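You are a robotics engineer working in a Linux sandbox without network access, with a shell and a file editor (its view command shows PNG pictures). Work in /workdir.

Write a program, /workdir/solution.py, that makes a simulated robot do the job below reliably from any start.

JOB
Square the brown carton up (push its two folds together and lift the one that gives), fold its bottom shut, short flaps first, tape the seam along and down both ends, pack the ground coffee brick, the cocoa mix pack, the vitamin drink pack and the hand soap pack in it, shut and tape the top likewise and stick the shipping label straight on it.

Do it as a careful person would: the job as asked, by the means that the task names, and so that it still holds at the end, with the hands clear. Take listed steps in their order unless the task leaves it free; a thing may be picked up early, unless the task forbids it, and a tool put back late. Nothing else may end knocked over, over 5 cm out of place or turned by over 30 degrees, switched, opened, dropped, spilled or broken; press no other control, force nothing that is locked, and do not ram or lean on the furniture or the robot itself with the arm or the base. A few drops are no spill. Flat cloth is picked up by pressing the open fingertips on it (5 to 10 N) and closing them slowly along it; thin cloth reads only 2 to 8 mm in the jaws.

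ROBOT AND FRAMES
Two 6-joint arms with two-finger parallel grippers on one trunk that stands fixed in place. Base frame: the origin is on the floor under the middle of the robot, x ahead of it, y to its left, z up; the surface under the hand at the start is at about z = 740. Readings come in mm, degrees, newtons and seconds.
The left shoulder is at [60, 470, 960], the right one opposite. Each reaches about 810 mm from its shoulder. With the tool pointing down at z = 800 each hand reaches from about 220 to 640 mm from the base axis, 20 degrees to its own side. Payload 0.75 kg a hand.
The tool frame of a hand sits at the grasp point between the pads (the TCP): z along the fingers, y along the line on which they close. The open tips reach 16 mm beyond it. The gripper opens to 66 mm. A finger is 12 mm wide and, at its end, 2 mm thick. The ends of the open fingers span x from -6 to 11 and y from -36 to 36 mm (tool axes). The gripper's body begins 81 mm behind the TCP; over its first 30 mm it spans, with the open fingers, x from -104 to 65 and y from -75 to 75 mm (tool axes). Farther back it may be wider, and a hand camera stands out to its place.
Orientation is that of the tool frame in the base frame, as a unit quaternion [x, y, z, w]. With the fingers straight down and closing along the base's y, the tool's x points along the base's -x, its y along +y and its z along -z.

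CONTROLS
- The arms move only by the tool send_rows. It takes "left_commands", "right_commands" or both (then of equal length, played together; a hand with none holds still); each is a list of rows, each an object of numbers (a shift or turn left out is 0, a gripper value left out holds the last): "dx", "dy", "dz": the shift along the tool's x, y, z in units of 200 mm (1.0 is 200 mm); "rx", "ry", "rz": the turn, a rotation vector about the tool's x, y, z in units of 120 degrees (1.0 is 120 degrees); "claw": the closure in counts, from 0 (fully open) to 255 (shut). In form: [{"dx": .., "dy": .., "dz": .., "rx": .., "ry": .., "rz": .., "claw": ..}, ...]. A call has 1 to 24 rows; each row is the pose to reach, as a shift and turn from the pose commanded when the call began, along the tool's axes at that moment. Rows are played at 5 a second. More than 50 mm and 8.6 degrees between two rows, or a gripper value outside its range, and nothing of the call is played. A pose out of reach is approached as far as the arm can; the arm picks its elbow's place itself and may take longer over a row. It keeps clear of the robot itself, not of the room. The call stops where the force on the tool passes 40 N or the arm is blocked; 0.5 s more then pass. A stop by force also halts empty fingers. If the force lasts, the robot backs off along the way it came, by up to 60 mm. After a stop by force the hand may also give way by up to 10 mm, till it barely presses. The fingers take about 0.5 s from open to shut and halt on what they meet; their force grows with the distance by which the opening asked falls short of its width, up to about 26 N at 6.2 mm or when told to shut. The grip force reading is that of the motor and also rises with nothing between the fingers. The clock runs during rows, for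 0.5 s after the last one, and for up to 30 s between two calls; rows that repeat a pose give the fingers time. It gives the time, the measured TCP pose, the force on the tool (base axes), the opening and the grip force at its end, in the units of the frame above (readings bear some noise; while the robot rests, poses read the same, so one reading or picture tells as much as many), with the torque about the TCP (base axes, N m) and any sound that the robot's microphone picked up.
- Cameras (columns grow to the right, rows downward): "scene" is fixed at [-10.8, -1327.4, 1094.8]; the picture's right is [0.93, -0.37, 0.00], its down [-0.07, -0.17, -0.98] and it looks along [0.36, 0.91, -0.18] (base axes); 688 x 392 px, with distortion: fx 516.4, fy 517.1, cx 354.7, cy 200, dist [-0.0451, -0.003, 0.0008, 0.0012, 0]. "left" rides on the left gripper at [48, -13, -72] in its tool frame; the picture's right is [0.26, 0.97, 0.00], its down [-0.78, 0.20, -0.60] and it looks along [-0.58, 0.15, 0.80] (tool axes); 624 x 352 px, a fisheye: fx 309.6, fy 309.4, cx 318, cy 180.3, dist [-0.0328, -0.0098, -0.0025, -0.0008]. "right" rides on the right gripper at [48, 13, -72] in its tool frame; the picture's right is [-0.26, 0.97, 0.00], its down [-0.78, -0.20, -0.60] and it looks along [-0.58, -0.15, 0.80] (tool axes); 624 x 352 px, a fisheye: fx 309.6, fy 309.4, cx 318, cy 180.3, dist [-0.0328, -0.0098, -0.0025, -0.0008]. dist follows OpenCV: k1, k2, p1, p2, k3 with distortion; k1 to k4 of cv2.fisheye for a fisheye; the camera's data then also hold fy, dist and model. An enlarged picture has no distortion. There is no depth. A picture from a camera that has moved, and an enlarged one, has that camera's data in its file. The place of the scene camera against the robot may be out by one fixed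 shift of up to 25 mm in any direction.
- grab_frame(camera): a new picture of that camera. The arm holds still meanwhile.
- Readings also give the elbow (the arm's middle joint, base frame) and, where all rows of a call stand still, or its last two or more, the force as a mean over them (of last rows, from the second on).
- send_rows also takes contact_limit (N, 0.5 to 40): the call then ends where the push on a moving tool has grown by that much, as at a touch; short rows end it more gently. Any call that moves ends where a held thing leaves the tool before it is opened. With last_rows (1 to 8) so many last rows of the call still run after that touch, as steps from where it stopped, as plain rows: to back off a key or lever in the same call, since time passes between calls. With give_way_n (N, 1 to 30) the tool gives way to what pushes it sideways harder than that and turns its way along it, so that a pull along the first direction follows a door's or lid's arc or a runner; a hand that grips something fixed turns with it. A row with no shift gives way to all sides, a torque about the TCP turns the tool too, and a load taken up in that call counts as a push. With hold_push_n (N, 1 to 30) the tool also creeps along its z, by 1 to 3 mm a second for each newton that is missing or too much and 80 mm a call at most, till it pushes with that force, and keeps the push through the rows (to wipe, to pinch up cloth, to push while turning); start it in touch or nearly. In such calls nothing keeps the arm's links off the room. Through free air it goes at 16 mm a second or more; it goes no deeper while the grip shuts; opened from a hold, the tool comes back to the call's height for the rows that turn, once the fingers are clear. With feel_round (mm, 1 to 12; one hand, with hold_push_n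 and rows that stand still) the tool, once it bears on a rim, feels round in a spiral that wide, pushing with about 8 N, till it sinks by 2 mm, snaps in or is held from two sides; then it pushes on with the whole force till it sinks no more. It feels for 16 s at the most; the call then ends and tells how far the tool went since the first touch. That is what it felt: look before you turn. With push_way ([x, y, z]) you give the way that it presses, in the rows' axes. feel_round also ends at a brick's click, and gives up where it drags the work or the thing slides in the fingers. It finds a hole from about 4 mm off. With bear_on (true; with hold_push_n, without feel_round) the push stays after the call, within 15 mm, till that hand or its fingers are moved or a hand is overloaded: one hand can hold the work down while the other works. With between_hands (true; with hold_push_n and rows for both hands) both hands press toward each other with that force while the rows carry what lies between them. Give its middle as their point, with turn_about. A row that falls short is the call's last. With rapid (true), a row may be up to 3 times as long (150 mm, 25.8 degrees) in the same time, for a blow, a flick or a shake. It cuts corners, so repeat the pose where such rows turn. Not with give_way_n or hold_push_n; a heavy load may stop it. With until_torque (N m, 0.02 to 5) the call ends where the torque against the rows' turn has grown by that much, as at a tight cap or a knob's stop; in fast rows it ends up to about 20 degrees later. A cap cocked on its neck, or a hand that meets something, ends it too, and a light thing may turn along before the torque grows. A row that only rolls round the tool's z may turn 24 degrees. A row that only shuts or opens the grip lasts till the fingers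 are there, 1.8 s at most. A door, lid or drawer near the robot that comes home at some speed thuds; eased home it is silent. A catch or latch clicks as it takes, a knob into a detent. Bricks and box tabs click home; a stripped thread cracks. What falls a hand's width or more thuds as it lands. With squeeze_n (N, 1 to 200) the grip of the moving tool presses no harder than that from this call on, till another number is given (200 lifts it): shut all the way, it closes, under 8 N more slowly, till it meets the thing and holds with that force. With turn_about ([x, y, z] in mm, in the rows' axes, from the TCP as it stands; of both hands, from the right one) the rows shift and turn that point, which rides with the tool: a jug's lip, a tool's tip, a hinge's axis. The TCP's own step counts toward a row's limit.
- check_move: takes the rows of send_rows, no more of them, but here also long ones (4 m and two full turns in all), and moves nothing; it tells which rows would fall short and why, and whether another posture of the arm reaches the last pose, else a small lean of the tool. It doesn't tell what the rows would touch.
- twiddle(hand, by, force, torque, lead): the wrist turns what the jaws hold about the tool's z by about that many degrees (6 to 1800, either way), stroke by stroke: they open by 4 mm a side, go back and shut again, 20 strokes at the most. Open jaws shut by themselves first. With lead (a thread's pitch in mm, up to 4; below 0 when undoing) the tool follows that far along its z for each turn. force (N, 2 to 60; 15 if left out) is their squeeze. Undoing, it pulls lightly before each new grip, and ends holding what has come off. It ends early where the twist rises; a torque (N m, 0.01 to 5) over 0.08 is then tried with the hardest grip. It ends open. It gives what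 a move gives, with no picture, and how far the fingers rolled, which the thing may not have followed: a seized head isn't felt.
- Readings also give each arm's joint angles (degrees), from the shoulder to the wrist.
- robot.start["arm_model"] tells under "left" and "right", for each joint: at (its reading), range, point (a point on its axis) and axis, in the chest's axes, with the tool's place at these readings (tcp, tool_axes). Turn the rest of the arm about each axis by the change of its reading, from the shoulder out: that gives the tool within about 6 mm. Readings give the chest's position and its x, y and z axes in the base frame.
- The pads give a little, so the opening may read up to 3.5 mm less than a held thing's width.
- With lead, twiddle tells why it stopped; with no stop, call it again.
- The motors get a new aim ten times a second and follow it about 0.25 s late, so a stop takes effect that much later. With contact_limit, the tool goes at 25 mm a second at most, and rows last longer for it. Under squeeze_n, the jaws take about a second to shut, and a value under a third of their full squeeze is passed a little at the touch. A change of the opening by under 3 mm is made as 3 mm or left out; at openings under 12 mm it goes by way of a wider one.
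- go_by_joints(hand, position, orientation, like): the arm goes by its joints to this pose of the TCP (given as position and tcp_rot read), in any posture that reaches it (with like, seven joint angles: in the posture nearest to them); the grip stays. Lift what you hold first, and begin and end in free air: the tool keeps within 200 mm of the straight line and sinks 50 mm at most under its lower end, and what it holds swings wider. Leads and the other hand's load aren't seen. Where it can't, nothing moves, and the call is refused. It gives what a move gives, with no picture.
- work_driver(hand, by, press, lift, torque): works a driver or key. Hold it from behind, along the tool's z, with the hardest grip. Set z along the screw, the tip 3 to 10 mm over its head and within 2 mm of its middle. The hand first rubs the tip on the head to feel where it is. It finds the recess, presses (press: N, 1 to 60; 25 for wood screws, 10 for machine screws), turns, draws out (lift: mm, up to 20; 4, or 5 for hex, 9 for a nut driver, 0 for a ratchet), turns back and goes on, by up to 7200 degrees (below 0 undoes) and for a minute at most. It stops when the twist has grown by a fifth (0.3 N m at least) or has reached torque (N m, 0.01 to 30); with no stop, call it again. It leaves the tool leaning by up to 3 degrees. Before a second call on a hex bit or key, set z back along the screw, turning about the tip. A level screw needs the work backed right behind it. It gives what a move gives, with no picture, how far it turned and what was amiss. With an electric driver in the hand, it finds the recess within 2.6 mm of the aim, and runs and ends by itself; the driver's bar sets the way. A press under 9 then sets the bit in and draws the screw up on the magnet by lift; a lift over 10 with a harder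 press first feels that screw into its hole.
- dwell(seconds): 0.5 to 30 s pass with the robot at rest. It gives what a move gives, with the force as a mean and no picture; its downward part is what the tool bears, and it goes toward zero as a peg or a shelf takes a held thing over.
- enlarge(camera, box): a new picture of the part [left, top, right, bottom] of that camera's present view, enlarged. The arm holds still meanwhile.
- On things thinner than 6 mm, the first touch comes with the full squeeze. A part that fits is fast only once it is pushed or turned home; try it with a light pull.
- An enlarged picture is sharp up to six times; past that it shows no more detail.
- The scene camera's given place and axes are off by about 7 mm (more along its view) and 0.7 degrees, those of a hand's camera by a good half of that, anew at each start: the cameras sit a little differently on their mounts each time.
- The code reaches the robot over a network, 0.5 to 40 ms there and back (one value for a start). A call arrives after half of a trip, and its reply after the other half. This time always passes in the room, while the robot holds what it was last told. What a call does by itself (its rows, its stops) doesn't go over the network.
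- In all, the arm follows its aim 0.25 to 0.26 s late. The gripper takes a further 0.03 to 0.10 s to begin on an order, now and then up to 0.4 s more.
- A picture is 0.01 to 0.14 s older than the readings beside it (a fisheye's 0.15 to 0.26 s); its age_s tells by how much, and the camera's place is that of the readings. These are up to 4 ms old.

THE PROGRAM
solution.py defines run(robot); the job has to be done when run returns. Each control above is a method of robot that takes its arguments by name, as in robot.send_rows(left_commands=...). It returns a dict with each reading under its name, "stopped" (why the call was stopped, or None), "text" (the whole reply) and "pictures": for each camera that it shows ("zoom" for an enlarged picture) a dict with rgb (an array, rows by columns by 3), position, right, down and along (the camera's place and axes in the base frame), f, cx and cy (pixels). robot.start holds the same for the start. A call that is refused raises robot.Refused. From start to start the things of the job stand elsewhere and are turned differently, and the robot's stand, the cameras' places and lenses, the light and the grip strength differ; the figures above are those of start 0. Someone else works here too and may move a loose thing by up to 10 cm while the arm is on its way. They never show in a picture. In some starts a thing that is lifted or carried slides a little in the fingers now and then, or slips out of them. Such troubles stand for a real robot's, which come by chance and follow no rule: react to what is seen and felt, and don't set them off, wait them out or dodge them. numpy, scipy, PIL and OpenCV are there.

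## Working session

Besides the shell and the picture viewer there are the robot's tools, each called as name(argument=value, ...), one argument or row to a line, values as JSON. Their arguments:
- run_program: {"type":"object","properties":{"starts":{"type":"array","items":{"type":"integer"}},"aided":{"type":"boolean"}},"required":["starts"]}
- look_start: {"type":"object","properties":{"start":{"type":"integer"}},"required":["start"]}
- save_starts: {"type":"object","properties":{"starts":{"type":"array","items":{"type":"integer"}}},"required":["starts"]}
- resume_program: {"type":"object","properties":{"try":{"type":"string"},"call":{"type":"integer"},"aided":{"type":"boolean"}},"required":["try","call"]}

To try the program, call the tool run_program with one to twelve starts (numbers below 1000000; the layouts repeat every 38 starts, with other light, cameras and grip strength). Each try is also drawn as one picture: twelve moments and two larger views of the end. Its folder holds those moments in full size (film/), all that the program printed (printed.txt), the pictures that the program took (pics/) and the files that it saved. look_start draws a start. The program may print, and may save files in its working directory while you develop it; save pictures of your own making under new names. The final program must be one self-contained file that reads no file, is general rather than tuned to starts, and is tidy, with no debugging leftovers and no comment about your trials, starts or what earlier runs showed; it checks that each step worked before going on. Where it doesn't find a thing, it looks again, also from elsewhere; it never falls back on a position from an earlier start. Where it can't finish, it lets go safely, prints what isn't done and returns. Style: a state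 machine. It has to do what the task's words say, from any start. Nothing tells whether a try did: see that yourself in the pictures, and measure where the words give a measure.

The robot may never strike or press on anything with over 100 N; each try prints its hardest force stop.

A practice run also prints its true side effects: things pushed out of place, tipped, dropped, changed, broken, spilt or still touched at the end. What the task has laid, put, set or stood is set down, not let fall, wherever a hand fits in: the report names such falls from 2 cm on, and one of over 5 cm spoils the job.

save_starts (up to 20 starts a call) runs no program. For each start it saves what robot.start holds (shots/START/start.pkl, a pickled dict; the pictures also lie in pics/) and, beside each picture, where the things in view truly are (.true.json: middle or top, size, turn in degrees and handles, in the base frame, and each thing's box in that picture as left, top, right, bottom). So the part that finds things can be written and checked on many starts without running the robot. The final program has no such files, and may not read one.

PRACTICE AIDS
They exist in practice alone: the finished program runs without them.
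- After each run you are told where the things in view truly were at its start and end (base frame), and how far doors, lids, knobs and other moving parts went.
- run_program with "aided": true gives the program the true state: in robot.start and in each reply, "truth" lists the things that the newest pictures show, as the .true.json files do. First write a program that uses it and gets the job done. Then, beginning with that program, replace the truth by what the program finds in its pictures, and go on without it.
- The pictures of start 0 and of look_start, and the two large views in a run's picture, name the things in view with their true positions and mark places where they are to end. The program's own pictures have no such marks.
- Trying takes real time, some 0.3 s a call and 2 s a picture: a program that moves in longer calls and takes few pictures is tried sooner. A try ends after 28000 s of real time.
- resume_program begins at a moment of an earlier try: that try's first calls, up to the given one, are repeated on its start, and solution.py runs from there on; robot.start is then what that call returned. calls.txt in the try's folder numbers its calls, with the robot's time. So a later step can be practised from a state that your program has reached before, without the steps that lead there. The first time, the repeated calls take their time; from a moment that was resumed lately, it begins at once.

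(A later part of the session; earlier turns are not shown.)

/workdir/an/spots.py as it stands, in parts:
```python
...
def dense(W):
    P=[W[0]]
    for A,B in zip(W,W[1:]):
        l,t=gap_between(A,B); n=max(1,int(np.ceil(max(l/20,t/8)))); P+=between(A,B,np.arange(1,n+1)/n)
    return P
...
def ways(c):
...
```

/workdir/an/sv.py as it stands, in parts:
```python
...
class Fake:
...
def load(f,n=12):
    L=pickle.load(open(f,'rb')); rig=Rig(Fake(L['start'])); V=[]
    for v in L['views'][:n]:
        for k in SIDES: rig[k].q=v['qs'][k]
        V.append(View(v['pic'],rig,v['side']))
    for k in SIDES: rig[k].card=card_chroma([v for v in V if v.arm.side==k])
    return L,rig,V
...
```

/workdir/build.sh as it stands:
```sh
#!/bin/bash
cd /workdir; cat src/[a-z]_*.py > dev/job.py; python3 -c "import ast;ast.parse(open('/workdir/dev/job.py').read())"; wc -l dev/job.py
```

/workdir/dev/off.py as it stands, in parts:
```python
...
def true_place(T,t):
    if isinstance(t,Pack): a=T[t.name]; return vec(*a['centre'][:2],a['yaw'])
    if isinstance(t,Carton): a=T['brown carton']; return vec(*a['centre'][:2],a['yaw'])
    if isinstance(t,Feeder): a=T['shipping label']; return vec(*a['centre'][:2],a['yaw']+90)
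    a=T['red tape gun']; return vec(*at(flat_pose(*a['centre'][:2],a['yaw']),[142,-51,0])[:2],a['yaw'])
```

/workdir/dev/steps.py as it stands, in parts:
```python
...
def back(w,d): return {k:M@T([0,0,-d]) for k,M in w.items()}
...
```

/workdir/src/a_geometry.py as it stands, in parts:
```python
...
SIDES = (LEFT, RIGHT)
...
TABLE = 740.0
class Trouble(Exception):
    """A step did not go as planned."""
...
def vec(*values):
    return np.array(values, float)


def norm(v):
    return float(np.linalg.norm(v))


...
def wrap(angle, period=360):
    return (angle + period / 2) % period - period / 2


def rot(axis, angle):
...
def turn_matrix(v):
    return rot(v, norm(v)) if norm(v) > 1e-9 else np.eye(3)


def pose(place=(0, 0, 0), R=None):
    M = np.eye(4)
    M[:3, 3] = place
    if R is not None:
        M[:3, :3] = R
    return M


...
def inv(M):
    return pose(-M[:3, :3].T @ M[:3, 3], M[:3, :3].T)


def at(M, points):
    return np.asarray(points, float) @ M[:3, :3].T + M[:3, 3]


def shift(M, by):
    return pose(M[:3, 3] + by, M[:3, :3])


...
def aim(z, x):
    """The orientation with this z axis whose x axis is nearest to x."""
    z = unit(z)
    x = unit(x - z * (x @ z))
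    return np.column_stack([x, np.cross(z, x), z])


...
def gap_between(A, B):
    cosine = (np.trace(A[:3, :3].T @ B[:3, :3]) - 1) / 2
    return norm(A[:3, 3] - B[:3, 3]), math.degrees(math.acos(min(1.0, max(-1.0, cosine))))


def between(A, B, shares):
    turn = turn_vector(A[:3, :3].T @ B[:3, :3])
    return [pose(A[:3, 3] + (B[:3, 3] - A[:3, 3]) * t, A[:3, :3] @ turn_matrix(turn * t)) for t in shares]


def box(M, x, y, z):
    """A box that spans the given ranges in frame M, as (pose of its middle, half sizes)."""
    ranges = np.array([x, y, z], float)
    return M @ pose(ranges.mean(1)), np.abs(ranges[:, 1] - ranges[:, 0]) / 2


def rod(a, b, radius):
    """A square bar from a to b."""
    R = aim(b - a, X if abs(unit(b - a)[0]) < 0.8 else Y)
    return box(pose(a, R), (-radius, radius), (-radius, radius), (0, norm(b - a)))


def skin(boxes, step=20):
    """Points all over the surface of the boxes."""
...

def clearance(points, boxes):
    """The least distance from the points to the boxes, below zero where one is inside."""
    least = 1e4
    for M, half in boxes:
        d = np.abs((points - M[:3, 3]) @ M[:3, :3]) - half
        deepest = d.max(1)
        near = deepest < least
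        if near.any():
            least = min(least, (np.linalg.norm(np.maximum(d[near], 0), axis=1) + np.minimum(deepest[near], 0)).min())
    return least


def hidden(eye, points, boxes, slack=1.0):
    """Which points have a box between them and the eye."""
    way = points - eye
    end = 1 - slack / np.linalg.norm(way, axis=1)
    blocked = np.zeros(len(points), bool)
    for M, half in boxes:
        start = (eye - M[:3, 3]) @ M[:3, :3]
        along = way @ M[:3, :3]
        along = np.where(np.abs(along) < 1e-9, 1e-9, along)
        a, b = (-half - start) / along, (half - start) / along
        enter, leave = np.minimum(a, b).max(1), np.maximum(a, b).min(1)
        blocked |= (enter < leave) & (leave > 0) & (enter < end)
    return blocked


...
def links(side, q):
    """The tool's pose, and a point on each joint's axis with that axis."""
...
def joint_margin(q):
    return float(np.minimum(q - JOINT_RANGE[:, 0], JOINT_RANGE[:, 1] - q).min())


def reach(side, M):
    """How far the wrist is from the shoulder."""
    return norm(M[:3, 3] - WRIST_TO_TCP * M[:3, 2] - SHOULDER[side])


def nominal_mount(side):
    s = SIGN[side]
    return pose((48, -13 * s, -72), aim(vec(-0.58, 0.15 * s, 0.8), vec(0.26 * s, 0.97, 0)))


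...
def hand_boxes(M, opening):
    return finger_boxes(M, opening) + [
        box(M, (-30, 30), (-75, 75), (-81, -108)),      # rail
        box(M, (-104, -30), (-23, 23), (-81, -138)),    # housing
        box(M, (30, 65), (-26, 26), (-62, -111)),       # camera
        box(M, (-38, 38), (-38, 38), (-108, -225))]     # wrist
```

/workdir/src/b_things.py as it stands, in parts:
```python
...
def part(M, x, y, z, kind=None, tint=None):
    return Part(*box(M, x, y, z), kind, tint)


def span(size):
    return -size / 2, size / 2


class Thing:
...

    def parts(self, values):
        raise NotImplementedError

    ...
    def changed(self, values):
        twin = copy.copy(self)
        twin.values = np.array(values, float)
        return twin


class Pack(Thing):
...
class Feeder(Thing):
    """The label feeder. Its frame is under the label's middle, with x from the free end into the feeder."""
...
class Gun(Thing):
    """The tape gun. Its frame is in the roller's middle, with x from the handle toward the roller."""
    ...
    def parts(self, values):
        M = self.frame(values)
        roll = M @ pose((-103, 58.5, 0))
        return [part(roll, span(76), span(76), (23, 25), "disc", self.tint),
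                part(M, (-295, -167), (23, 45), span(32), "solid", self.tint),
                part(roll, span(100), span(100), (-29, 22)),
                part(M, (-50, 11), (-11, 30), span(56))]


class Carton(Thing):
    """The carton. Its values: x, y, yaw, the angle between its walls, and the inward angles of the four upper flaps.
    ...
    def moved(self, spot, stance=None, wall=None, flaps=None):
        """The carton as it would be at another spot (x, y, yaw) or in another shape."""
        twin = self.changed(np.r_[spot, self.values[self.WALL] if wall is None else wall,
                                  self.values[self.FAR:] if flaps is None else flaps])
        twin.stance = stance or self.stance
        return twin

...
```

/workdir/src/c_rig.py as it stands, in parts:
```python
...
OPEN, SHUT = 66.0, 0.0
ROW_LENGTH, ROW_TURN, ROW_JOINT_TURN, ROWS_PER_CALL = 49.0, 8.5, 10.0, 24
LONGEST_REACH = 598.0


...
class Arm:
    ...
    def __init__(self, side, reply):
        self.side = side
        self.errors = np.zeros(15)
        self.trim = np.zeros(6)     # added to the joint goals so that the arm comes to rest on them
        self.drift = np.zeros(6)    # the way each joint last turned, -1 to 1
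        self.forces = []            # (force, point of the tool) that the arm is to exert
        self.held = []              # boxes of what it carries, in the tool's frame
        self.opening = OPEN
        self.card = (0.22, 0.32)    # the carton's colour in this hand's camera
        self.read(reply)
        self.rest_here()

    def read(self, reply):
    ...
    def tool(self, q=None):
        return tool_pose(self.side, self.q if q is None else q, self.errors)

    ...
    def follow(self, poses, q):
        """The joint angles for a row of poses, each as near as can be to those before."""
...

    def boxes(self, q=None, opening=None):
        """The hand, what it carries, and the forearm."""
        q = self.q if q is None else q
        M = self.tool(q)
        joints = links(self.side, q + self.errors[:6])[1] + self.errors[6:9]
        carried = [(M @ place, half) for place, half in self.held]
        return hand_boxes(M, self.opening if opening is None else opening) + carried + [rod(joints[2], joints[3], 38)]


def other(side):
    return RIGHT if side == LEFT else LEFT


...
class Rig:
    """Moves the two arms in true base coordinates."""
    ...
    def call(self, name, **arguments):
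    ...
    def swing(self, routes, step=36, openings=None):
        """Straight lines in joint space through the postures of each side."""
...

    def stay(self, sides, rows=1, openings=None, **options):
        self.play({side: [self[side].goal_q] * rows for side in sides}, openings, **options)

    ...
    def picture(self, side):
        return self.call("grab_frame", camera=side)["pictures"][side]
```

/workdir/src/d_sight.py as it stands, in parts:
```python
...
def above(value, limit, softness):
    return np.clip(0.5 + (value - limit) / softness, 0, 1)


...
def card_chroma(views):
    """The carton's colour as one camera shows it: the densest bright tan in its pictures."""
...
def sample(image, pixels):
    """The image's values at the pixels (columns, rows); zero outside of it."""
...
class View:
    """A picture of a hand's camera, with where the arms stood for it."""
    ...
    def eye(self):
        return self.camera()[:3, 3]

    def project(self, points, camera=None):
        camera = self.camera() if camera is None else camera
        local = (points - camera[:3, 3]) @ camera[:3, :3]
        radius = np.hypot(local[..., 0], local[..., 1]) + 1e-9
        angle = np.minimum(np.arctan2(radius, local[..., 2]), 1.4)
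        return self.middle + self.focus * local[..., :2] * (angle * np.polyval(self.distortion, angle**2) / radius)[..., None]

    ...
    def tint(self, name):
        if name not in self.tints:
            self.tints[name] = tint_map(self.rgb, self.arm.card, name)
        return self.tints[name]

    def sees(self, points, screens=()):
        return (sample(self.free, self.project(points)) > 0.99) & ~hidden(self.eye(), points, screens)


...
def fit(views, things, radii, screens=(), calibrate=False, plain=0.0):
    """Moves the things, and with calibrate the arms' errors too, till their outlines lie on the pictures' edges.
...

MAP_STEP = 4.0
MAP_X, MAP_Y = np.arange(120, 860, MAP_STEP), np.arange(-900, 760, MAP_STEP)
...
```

View /workdir/pics/s.png

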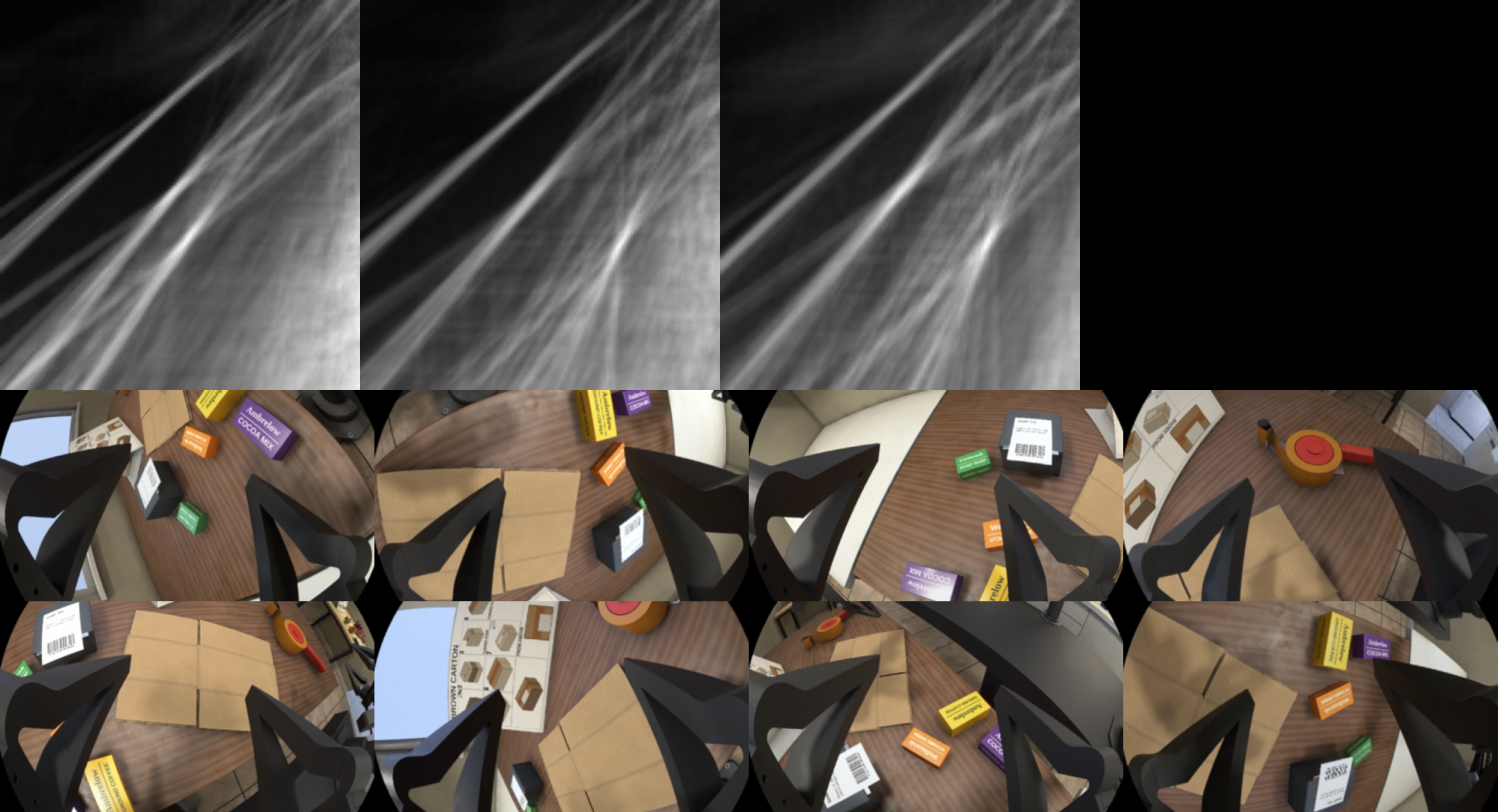

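```bash
cd /workdir; python3 - <<'E'
p='src/a_geometry.py'; s=open(p).read()
old=s[s.index('def clearance('):s.index('def hidden(')]
new='''def distances(points, M, half):
    """From each point to a box, below zero inside of it."""
    d = np.abs((points - M[:3, 3]) @ M[:3, :3]) - half
    return np.sqrt((np.maximum(d, 0) ** 2).sum(-1)) + np.minimum(d.max(-1), 0)


def clearance(points, boxes, enough=100.0):
    """The least distance from the points to the boxes, up to enough."""
    middle = points.mean(0)
    radius = np.linalg.norm(points - middle, axis=1).max()
    for M, half in boxes:
        if distances(middle, M, half) - radius < enough:
            enough = min(enough, distances(points, M, half).min())
    return enough


'''
s=s.replace(old,new)
s=s.replace('''def box(M, x, y, z):''','''def dense(way, step=25, turn=10):
    """Poses in small steps along a way of straight lines."""
    poses = way[:1]
    for A, B in zip(way, way[1:]):
        count = max(1, math.ceil(max(np.divide(gap_between(A, B), (step, turn)))))
        poses += between(A, B, np.arange(1, count + 1) / count)
    return poses


def box(M, x, y, z):''')
open(p,'w').write(s)

p='src/b_things.py'; s=open(p).read()
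s=s.replace('''        roll = M @ pose((-103, 58.5, 0))
        return [part(roll, span(76), span(76), (23, 25), "disc", self.tint),
                part(M, (-295, -167), (23, 45), span(32), "solid", self.tint),''','''        roll = M @ pose((-104, 60, 0))
        return [part(roll, span(76), span(76), (22, 24), "disc", self.tint),
                part(M, (-293, -165), (22.5, 44.5), span(32), "solid", self.tint),''')
s+='''

class Held(Thing):
    """A thing in a hand. Its values are the shift and turn, in the tool's frame, by which it has slid."""

    def __init__(self, thing, arm):
        super().__init__(*np.zeros(6))
        self.thing, self.arm, self.tint = thing.changed(thing.values), arm, thing.tint
        self.taken = inv(arm.tool()) @ thing.frame()

    def in_tool(self, values=None):
        values = self.values if values is None else values
        return pose(values[:3], turn_matrix(values[3:])) @ self.taken

    def frame(self, values=None):
        return self.arm.tool() @ self.in_tool(values)

    def hand_for(self, M):
        """The tool pose that brings the thing's frame to M."""
        return M @ inv(self.in_tool())

    def parts(self, values):
        M = self.frame(values) @ inv(self.thing.frame())
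        return [p._replace(place=M @ p.place) for p in self.thing.parts(self.thing.values)]

    def doubt(self):
        return vec(8, 2, 8, 3, 10, 3)
'''
open(p,'w').write(s)

p='src/c_rig.py'; s=open(p).read()
s=s.replace("self.held = []              # boxes of what it carries, in the tool's frame","self.held = None            # what it carries")
old=s[s.index('    def boxes(self, q=None'):s.index('def other(side)')]
new='''    def posture_for(self, way):
        """The best joint angles to begin a way with, and how awkward the way is; None if it cannot be gone."""
        poses, options = dense(way), []
        for q in self.postures(way[0]):
            try:
                track = np.array([q] + self.follow(poses, q))
            except Trouble:
                continue
            strains = (15 - min(joint_margin(q) for q in track), np.abs(np.diff(track, axis=0)).max() - 20,
                       max(reach(self.side, M) for M in poses) - 550)
            options.append((np.abs(q - self.goal_q).sum() / 4 + np.maximum(strains, 0) @ (10, 3, 2), q))
        return min(options, key=lambda option: option[0], default=None)

    def body(self, opening=None):
        """The boxes of the hand and of what it carries, in the tool's frame."""
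        carried = [(inv(self.tool()) @ place, half) for place, half in self.held.boxes()] if self.held else []
        return hand_boxes(np.eye(4), self.opening if opening is None else opening) + carried

    def forearm(self, q):
        return links(self.side, q + self.errors[:6])[1][2:4] + self.errors[6:9]

    def boxes(self):
        return [(self.tool() @ place, half) for place, half in self.body()] + [rod(*self.forearm(self.q), 38)]

    def route(self, goal, obstacles, opening=None):
        """Postures that lead to the goal with room to spare; only near its ends may a route pass closer."""
        start, points = self.goal_q, skin(self.body(opening) + self.body(), 25)

        def room(q):
            forearm = np.linspace(*self.forearm(q), 8)
            return min(clearance(at(self.tool(q), points), obstacles, 40), clearance(forearm, obstacles, 80) - 40)

        def raised(q, height):
            options = self.postures(shift(self.tool(q), height * Z))
            return min(options, key=lambda option: np.abs(option - q).sum(), default=q - height / 8 * np.eye(6)[1])

        def shortfall(corners, bearable):
            track = np.concatenate([np.linspace(a, b, 2 + int(np.abs(b - a) @ SWEEP / 30))
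                                    for a, b in zip(corners, corners[1:])])
            worst = 0
            for q in track[rng.permutation(len(track))]:
                wanted = min([ROOM] + [gap - 3 + np.abs(q - end) @ SWEEP / 8 for end, gap in ends])
                worst = max(worst, wanted - room(q) if joint_margin(q) > 2 else 1e3)
                if worst >= bearable:
                    break
            return worst

        rng, ends = np.random.default_rng(1), [(q, room(q)) for q in (start, goal)]
        routes = [[]] + [[raised(start, a), raised(goal, b)] for a in (0, 60, 140, 240) for b in (0, 60, 140, 240)]
        for _ in range(60):
            via = start + (goal - start) * rng.random(6) + rng.normal((0, -20, -5, 0, 0, 0), (18, 15, 20, 25, 25, 25))
            routes.append([raised(start, rng.uniform(0, 150)), via, raised(goal, rng.uniform(0, 150))])
        routes.sort(key=lambda vias: (np.abs(np.diff([start] + vias + [goal], axis=0)) @ SWEEP).sum())
        best, least = None, ROOM / 2
        for vias in routes:
            missing = shortfall([start] + vias + [goal], least)
            if missing < least:
                best, least = vias + [goal], missing
            if least == 0:
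                break
        if best is None:
            raise Trouble(f"the {self.side} arm has no free way to {self.tool(goal)[:3, 3].round()}")
        return best


'''
s=s.replace(old,new)
s=s.replace("LONGEST_REACH = 598.0\n","SWEEP = vec(8, 8, 6, 3, 4, 2)                       # about how many mm the hand moves for a degree\nROOM = 24.0                                         # kept between a travelling hand and all else\n")
s=s.replace('''    def stay(self''','''    def travel(self, side, q, obstacles, opening=None, step=36):
        route = self[side].route(q, obstacles + self[other(side)].boxes(), opening)
        self.swing({side: route}, step, None if opening is None else {side: opening})

    def stay(self''')
open(p,'w').write(s)

p='src/d_sight.py'; s=open(p).read()
old=s[s.index('MAP_STEP = 4.0'):]
new='''Area = namedtuple("Area", "x y step")
WHOLE_TABLE = Area(np.arange(120, 860, 4.0), np.arange(-900, 760, 4.0), 4.0)


def area_round(place, radius, step=3.0):
    return Area(*(np.arange(middle - radius, middle + radius, step) for middle in place[:2]), step)


def cells_of(area, height):
    return np.stack(np.meshgrid(area.x, area.y, [height], indexing="ij"), -1)[:, :, 0]


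def top_view(views, tint, height, area, screens=()):
    """A map of the level plane at this height: how much each cell has the tint, and by how many views it is seen."""
    points = cells_of(area, height).reshape(-1, 3)
    total, count = np.zeros((2, len(points)))
    for view in views:
        near = np.flatnonzero(np.linalg.norm(points - view.eye(), axis=1) < 2.6 * (view.eye()[2] - height))
        near = near[view.sees(points[near], screens)]
        total[near] += sample(view.tint(tint), view.project(points[near]))
        count[near] += 1
    return (total / np.maximum(count, 1)).reshape(len(area.x), -1), count.reshape(len(area.x), -1)


def find(thing, views, area, taken=()):
    """Puts the thing where its footprint best matches the views from above. Returns the match, up to 1.

    Its middle is not looked for in the boxes that are taken.
    """
    shares, count = top_view(views, thing.tint, thing.top, area)
    shares *= np.minimum(count, 2) / min(2, len(views))
    allowed = np.all([distances(cells_of(area, TABLE + 10), *b) > 0 for b in taken], 0)
    tinted = [p for p in thing.parts(np.r_[0, 0, 0, thing.values[3:]]) if p.kind]
    corners = skin([(p.place, p.half) for p in tinted], 500)
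    middle = np.r_[(corners.min(0) + corners.max(0))[:2] / 2, 0]
    cells = int(np.linalg.norm((corners - middle)[:, :2], axis=1).max() / area.step) + 6
    grid = cells_of(Area(*[np.arange(-cells, cells + 1) * area.step] * 2, area.step), 0)
    best = -1
    for yaw in range(0, thing.period, 5):
        inside = np.zeros(grid.shape[:2], np.uint8)
        for p in tinted:
            local = (grid @ rot(Z, yaw) + middle + p.place[2, 3] * Z - p.place[:3, 3]) @ p.place[:3, :3]
            inside |= np.hypot(local[..., 0], local[..., 1]) < p.half[0] if p.kind == "disc" else \\
                (np.abs(local) < p.half + 1).all(-1)
        ring = cv2.dilate(inside, np.ones((9, 9))) - inside
        match = cv2.filter2D(shares, -1, inside / inside.sum() - 0.8 * ring / ring.sum(), borderType=cv2.BORDER_CONSTANT)
        match = np.where(allowed, match, -1)
        if match.max() > best:
            best = match.max()
            i, j = np.unravel_index(match.argmax(), match.shape)
            thing.values = np.r_[vec(area.x[i], area.y[j]) - (rot(Z, yaw) @ middle)[:2], yaw, thing.values[3:]]
    return best


def slit_darkness(carton, views):
    """How much darker a flat carton is where the slits between its upper flaps should be, than beside them."""
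    along = Carton.WIDTH - Carton.LENGTH / 2 + np.arange(-12, 12.1, 1.0)
    across = np.r_[-118:-58:4, 60:120:4]
    points = at(carton.frame(), np.stack(np.meshgrid(along, across, [10], indexing="ij"), -1).reshape(-1, 3))
    dips = [0]
    for view in views:
        seen = view.sees(points).reshape(len(along), -1).all(0)
        if seen.sum() > 5:
            profile = sample(view.rgb, view.project(points)).mean(1).reshape(len(along), -1)[:, seen].mean(1)
            dips.append(1 - profile.min() / np.median(profile))
    return np.mean(dips)


def table_limits(views):
    """The table's near and left edges, and boxes for the leaflet that stands at its back."""
    area = WHOLE_TABLE
    wood, count = top_view(views, "wood", TABLE, area)

    def edge(profile, places, low, high, otherwise):
        steps = np.convolve(profile, np.r_[[0.2] * 5, [-0.2] * 5], "same") * ((places > low) & (places < high))
        return places[steps.argmax()] if steps.max() > 0.25 else otherwise

    middle, beside = np.abs(area.y + 100) < 350, np.abs(area.x - 480) < 180
    near = edge(np.percentile(wood[:, middle], 60, axis=1), area.x, 150, 340, 200)
    left = edge(-np.percentile(wood[beside], 60, axis=0), area.y, 180, 700, 450)
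    last = np.array([area.x[(column > 0.2) & (area.x < 830)].max(initial=0) for column in wood.T])
    blocked = (last > 520) & (last < 800) & (area.y > -700) & (area.y < left - 50) & (count[area.x < 830][-1] > 0)
    leaflet = [box(pose((last[band][blocked[band]].min(), area.y[band].mean(), TABLE), rot(Y, 25)), (0, 150), span(100), (0, 330))
               for band in np.array_split(np.arange(len(last)), len(last) // 20) if blocked[band].sum() > 4]
    return near, left, leaflet
'''
s=s.replace(old,new)
open(p,'w').write(s)
E
cat > src/f_job.py <<'E'


# ---------------------------------------------------------------------------------------------
# What the robot knows of its workplace, and how it looks about
# ---------------------------------------------------------------------------------------------

# Joint angles (left, right) from which the hands' cameras look over the table, with well varied wrists.
SURVEY = (((14, 10, 110, 46, 37, 152), (49, 36, 64, 8, 73, 136)),
          ((52, 35, 67, -8, 71, 103), (-11, 9, 111, 36, 55, 132)),
          ((43, 41, 59, 29, 96, -8), (-38, 27, 99, 50, 107, 11)),
          ((2, -16, 147, 71, 57, -27), (42, 7, 109, 37, 50, 17)),
          ((74, 34, 81, -67, 93, -102), (47, 19, 104, -58, 92, -82)),
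          ((65, 17, 97, -53, 23, -106), (37, -33, 160, -86, 37, -17)),
          ((17, 37, 65, 64, 102, 57), (36, 30, 73, 37, 82, 0)),
          ((15, 5, 85, 0, 85, 15), (-8, 0, 85, 0, 80, -8)))
REST = vec(12, 0, 88, 0, 88, 12)
FURNITURE = [box(np.eye(4), (-400, 1500), (-1500, 1500), (TABLE - 200, TABLE)),     # the table
             box(np.eye(4), (-400, 182), (-700, 700), (775, 835))]                  # the robot's own platform


class Workplace:
    """The things on the table, and the means to get about between them and to measure them."""

    def __init__(self, robot):
        self.rig = Rig(robot)
        self.carton, self.gun, self.feeder = Carton(), Gun(), Feeder()
        self.packs = [Pack("ground coffee brick", "yellow", (100, 52, 40)), Pack("cocoa mix pack", "purple", (95, 52, 36)),
                      Pack("vitamin drink pack", "orange", (85, 45, 30)), Pack("hand soap pack", "green", (70, 45, 30))]
        self.near_edge = self.left_edge = None
        self.leaflet = []

    def things(self):
        return [self.carton, self.gun, self.feeder] + self.packs

    def obstacles(self, *ignored):
        carried = [arm.held.thing.name for arm in self.rig.arms.values() if arm.held]
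        return FURNITURE + self.leaflet + [b for thing in self.things() for b in thing.boxes()
                                           if thing not in ignored and thing.name not in carried]

    def approach(self, side, ways, opening=None, step=36):
        """Travels to the beginning of the handiest of some ways, and returns that way."""
        options = [(*found, way) for way in ways if (found := self.rig[side].posture_for(way))]
        trouble = Trouble(f"the {side} arm cannot reach {ways[0][-1][:3, 3].round() if ways else 'its work'}")
        for _, q, way in sorted(options, key=lambda option: option[0])[:4]:
            try:
                self.rig.travel(side, q, self.obstacles(), opening, step)
                return way
            except Stopped:
                raise
            except Trouble as failure:
                trouble = failure
        raise trouble

    def rest(self, *sides):
        for side in sides:
            self.rig.travel(side, REST, self.obstacles())

    def gaze(self, side, target, offsets):
        """Brings a hand's camera to one of the offsets from a target, looking at it."""
        points, obstacles = skin(self.rig[side].body(OPEN), 40), self.obstacles() + self.rig[other(side)].boxes()
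        tools = [pose(target + offset, aim(-offset, rot(Z, roll) @ X) @ rot(X, -14)) @ inv(nominal_mount(side))
                 for offset in offsets for roll in range(0, 360, 30)]
        self.approach(side, [[M] for M in tools if clearance(at(M, points), obstacles, 30) > 25], OPEN)

    def look(self, *sides):
        self.rig.call("dwell", seconds=0.5)
        return [View(self.rig.picture(side), self.rig, side) for side in sides]

    def survey(self):
        """Finds everything, and learns the errors of the arms and cameras from how the views agree."""
        rig, carton, views = self.rig, self.carton, []
        for postures in SURVEY:
            rig.swing({side: [vec(*q)] for side, q in zip(SIDES, postures)})
            views += self.look(*SIDES)
        for side in SIDES:
            rig[side].card = card_chroma([view for view in views if view.arm.side == side])
        if find(carton, views, WHOLE_TABLE) < 0.3:
            raise Trouble("the carton is not to be seen")
        fit(views, [carton], (40, 30, 20, 12, 7, 4), calibrate=True)
        carton.values = max((carton, carton.reversed()), key=lambda twin: slit_darkness(twin, views)).values
        self.near_edge, self.left_edge, self.leaflet = table_limits(views)
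        taken = self.leaflet + [box(pose((720, 0, TABLE)), (0, 500), span(2000), span(100))]
        found = []
        for thing in self.things()[1:]:
            if find(thing, views, WHOLE_TABLE, taken) > 0.25:
                found.append(thing)
                taken += [(M, half + 15) for M, half in thing.boxes()]
        self.feeder.values[2] = wrap(self.feeder.values[2], 180)
        fit(views, [carton] + [thing for thing in found if thing is not self.gun], (12, 8, 5, 3, 3), calibrate=True)
        return [thing for thing in self.things()[1:] if thing not in found]
E
python3 - <<'E'
p='/workdir/src/b_things.py'; s=open(p).read()
s=s.replace('''    def parts(self, values):
        parts, board''','''    def reversed(self):
        """The flat carton that has the same outline, but lies the other way round."""
        return self.moved((*at(self.frame(), self.WIDTH * X)[:2], wrap(self.values[2] + 180)))

    def parts(self, values):
        parts, board''')
open(p,'w').write(s)
E
cat > src/g_job.py <<'E'


class Job(Workplace):
    pass
E
./build.sh
cat > an/sv2.py <<'E'
import sys; sys.path.insert(0,'/workdir/dev')
from off import *
sys.path.insert(0,'/workdir/an'); import sv
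def one(d):
    if d.startswith('058'):
        import dev; F=sorted(glob.glob(f'/workdir/runs/{d}/looks/*.pkl'))
        for f in F:
            b,m=pickle.load(open(f,'rb')); j,T=pickle.loads(b)
            for k in SIDES: j.rig[k].held=None
            pickle.dump((pickle.dumps((j,T)),m),open(f,'wb'))
        j,T,V=survey(d); rig=j.rig
    else: L,rig,V=sv.load(f'/workdir/runs/{d}/log.pkl',16); T=L['truth']
    w=Workplace(sv.Fake(None) if 0 else type('R',(),{'start':pickle.load(open('/workdir/shots/0/start.pkl','rb'))})); w.rig=rig; rig.swing=lambda *a:None; it=iter(V); w.look=lambda *s:[next(it),next(it)]
    t0=time.time(); miss=w.survey(); e=np.array([t.values[:3]-true_place(T,t) for t in w.things()]); e[0,2]=wrap(e[0,2]); e[1:,2]=wrap(e[1:,2],180)
    print(d,round(time.time()-t0),miss,w.near_edge,w.left_edge,[(int(at(M,-h)[0]),int(M[1,3])) for M,h in w.leaflet][:8],round(slit_darkness(w.carton,V),2),round(slit_darkness(w.carton.reversed(),V),2),'\n   ',*e,flush=True)
    w.look=None; del w.look; del rig.swing; rig.robot=None; pickle.dump(w,open(f'/workdir/runs/{d}/place.pkl','wb'))
from multiprocessing import Pool
cv2.setNumThreads(1)
Pool(2).map(one,[os.path.basename(d) for d in sorted(glob.glob('/workdir/runs/05[78]*'))],1)
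E
OMP_NUM_THREADS=1 OPENBLAS_NUM_THREADS=1 python3 an/sv2.py
```

```text
1294 dev/job.py
057_start0 23 [] 220.0 328.0 [(764, -608), (712, -524), (712, -440), (712, -356), (708, -272), (712, -188), (716, -104)] 0.41 0.01 
    [-7.8  4.1  0.3] [-18.1 -11.8 -15. ] [-9.7  4.5  0. ] [-8.6  3.1  1. ] [-10.1   3.8   0.2] [-8.6  3.9  0.4] [-9.4  3.   0.7]
057_start13 23 [] 232.0 420.0 [(732, -440), (732, -356), (732, -272), (736, -188), (736, -104), (736, -20)] 0.41 0.01 
    [0.6 2.1 0.5] [-4.5 -9.8 -7. ] [-3.2  4.2 -0.2] [-1.9  1.3  0.7] [-3.  2. -0.] [-2.   2.6 -0.3] [-4.1  3.   0.3]
057_start15 25 [] 284.0 432.0 [(788, -440), (780, -356), (776, -272), (772, -188), (768, -104)] 0.51 0.01 
    [1.3 3.7 0. ] [-1.7 -0.6 -5. ] [-0.9  3.2  0.5] [-0.   3.  -0.2] [0.7 4.1 0.2] [ 0.7  3.3 -0.4] [1.3 3.5 0.2]
057_start17 27 [] 232.0 460.0 [(736, -524), (728, -440), (724, -356), (712, -272), (708, -188), (708, -104)] 0.45 0.01 
    [-2.   2.2  0.5] [-11.8 -27.4 -16. ] [-4.7  2.2  0.3] [-3.1  2.6 -0.2] [-4.3  1.3  0.4] [-3.1  1.4  0.3] [-3.1  2.1  0.3]
057_start5 23 [] 284.0 480.0 [(748, -524), (740, -440), (736, -356), (732, -272), (732, -188), (724, -104)] 0.44 0.01 
    [-3.3  0.  -0.5] [-11.6 -19.8 -12. ] [-2.2 -2.  -0.2] [-2.  -0.4 -0.3] [-0.9  0.6  0.2] [-1.7 -1.1 -1. ] [-0.6 -0.7  0.1]
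057_start3 27 [] 232.0 396.0 [(720, -524), (720, -440), (724, -356), (724, -272), (724, -104)] 0.47 0.01 
    [ 0.  -1.6  0. ] [-29.8 -38.8 -25. ] [-0.  -1.9 -0.1] [-0.3 -1.4 -0.3] [-0.2 -1.   0.1] [ 0.5 -1.9 -0.5] [ 0.7 -0.8  0.1]
057_start9 18 [] 184.0 532.0 [(692, -272), (712, -104), (720, -20), (720, 64)] 0.41 0.01 
    [-1.3 -0.5 -0.5] [ 4.1 18.1  6. ] [-1.1 -1.3  0.1] [-0.8 -0.4 -0.1] [ 0.3  0.9 -1.6] [-0.1 -0.5 -0.2] [-0.3  1.  -0.1]
057_start6 19 [] 236.0 320.0 [(736, -440), (744, -356), (756, -272), (772, -188), (780, -104)] 0.41 0.01 
    [ 2.9 -4.7 -0.3] [-47.9 -58.1 -34. ] [ 4.  -6.2 -0.3] [ 4.9 -4.8 -0.3] [ 5.1 -4.3 -0.7] [ 6.  -4.3 -0.6] [ 5.6 -3.3 -0.5]
058_start10 21 [] 252.0 316.0 [(676, -608), (668, -524), (692, -440), (720, -356), (744, -272), (764, -188)] 0.38 0.01 
    [ 3.8 -3.6 -0.4] [ -91.8 -111.   -73. ] [ 4.4 -4.2 -1.2] [ 5.1 -3.  -0.9] [ 6.5 -2.7 -0.1] [ 6.  -4.1 -0.3] [ 6.9 -4.2 -0.6]
058_start2 20 [] 184.0 272.0 [(632, -692), (612, -608), (608, -524), (628, -440), (600, -356), (640, -272)] 0.46 0.01 
    [-0.6  2.3 -0.4] [-77.2 -41.4 -38. ] [ 105.5 -234.5  -47.8] [-1.1  2.4  0.3] [-0.7  2.9  0.5] [-0.5  2.2  0.6] [-0.4  3.6 -0.2]
058_start8 16 [] 232.0 440.0 [(744, -524), (716, -440), (696, -356), (680, -272), (656, -188)] 0.41 0.01 
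    [-3.   3.1 -0.3] [ -4.1 -25.9 -16. ] [-3.9  2.8  0.4] [-3.6  1.9  0.6] [-4.9  2.1  0.3] [-3.7  2.6 -0.1] [-3.   3.8  0.6]
058_start4 16 [] 180.0 368.0 [(680, -356), (688, -272), (692, -188), (716, -104), (712, -20)] 0.49 0.03 
    [-1.4 -0.2 -0.1] [-8.2 -3.4 -5. ] [-1.6 -1.4 -0.3] [-0.8 -0.9 -0.1] [-1.9 -0.2 -0.5] [-1.  -0.2 -0.6] [-0.5 -0.7 -0.5]
```

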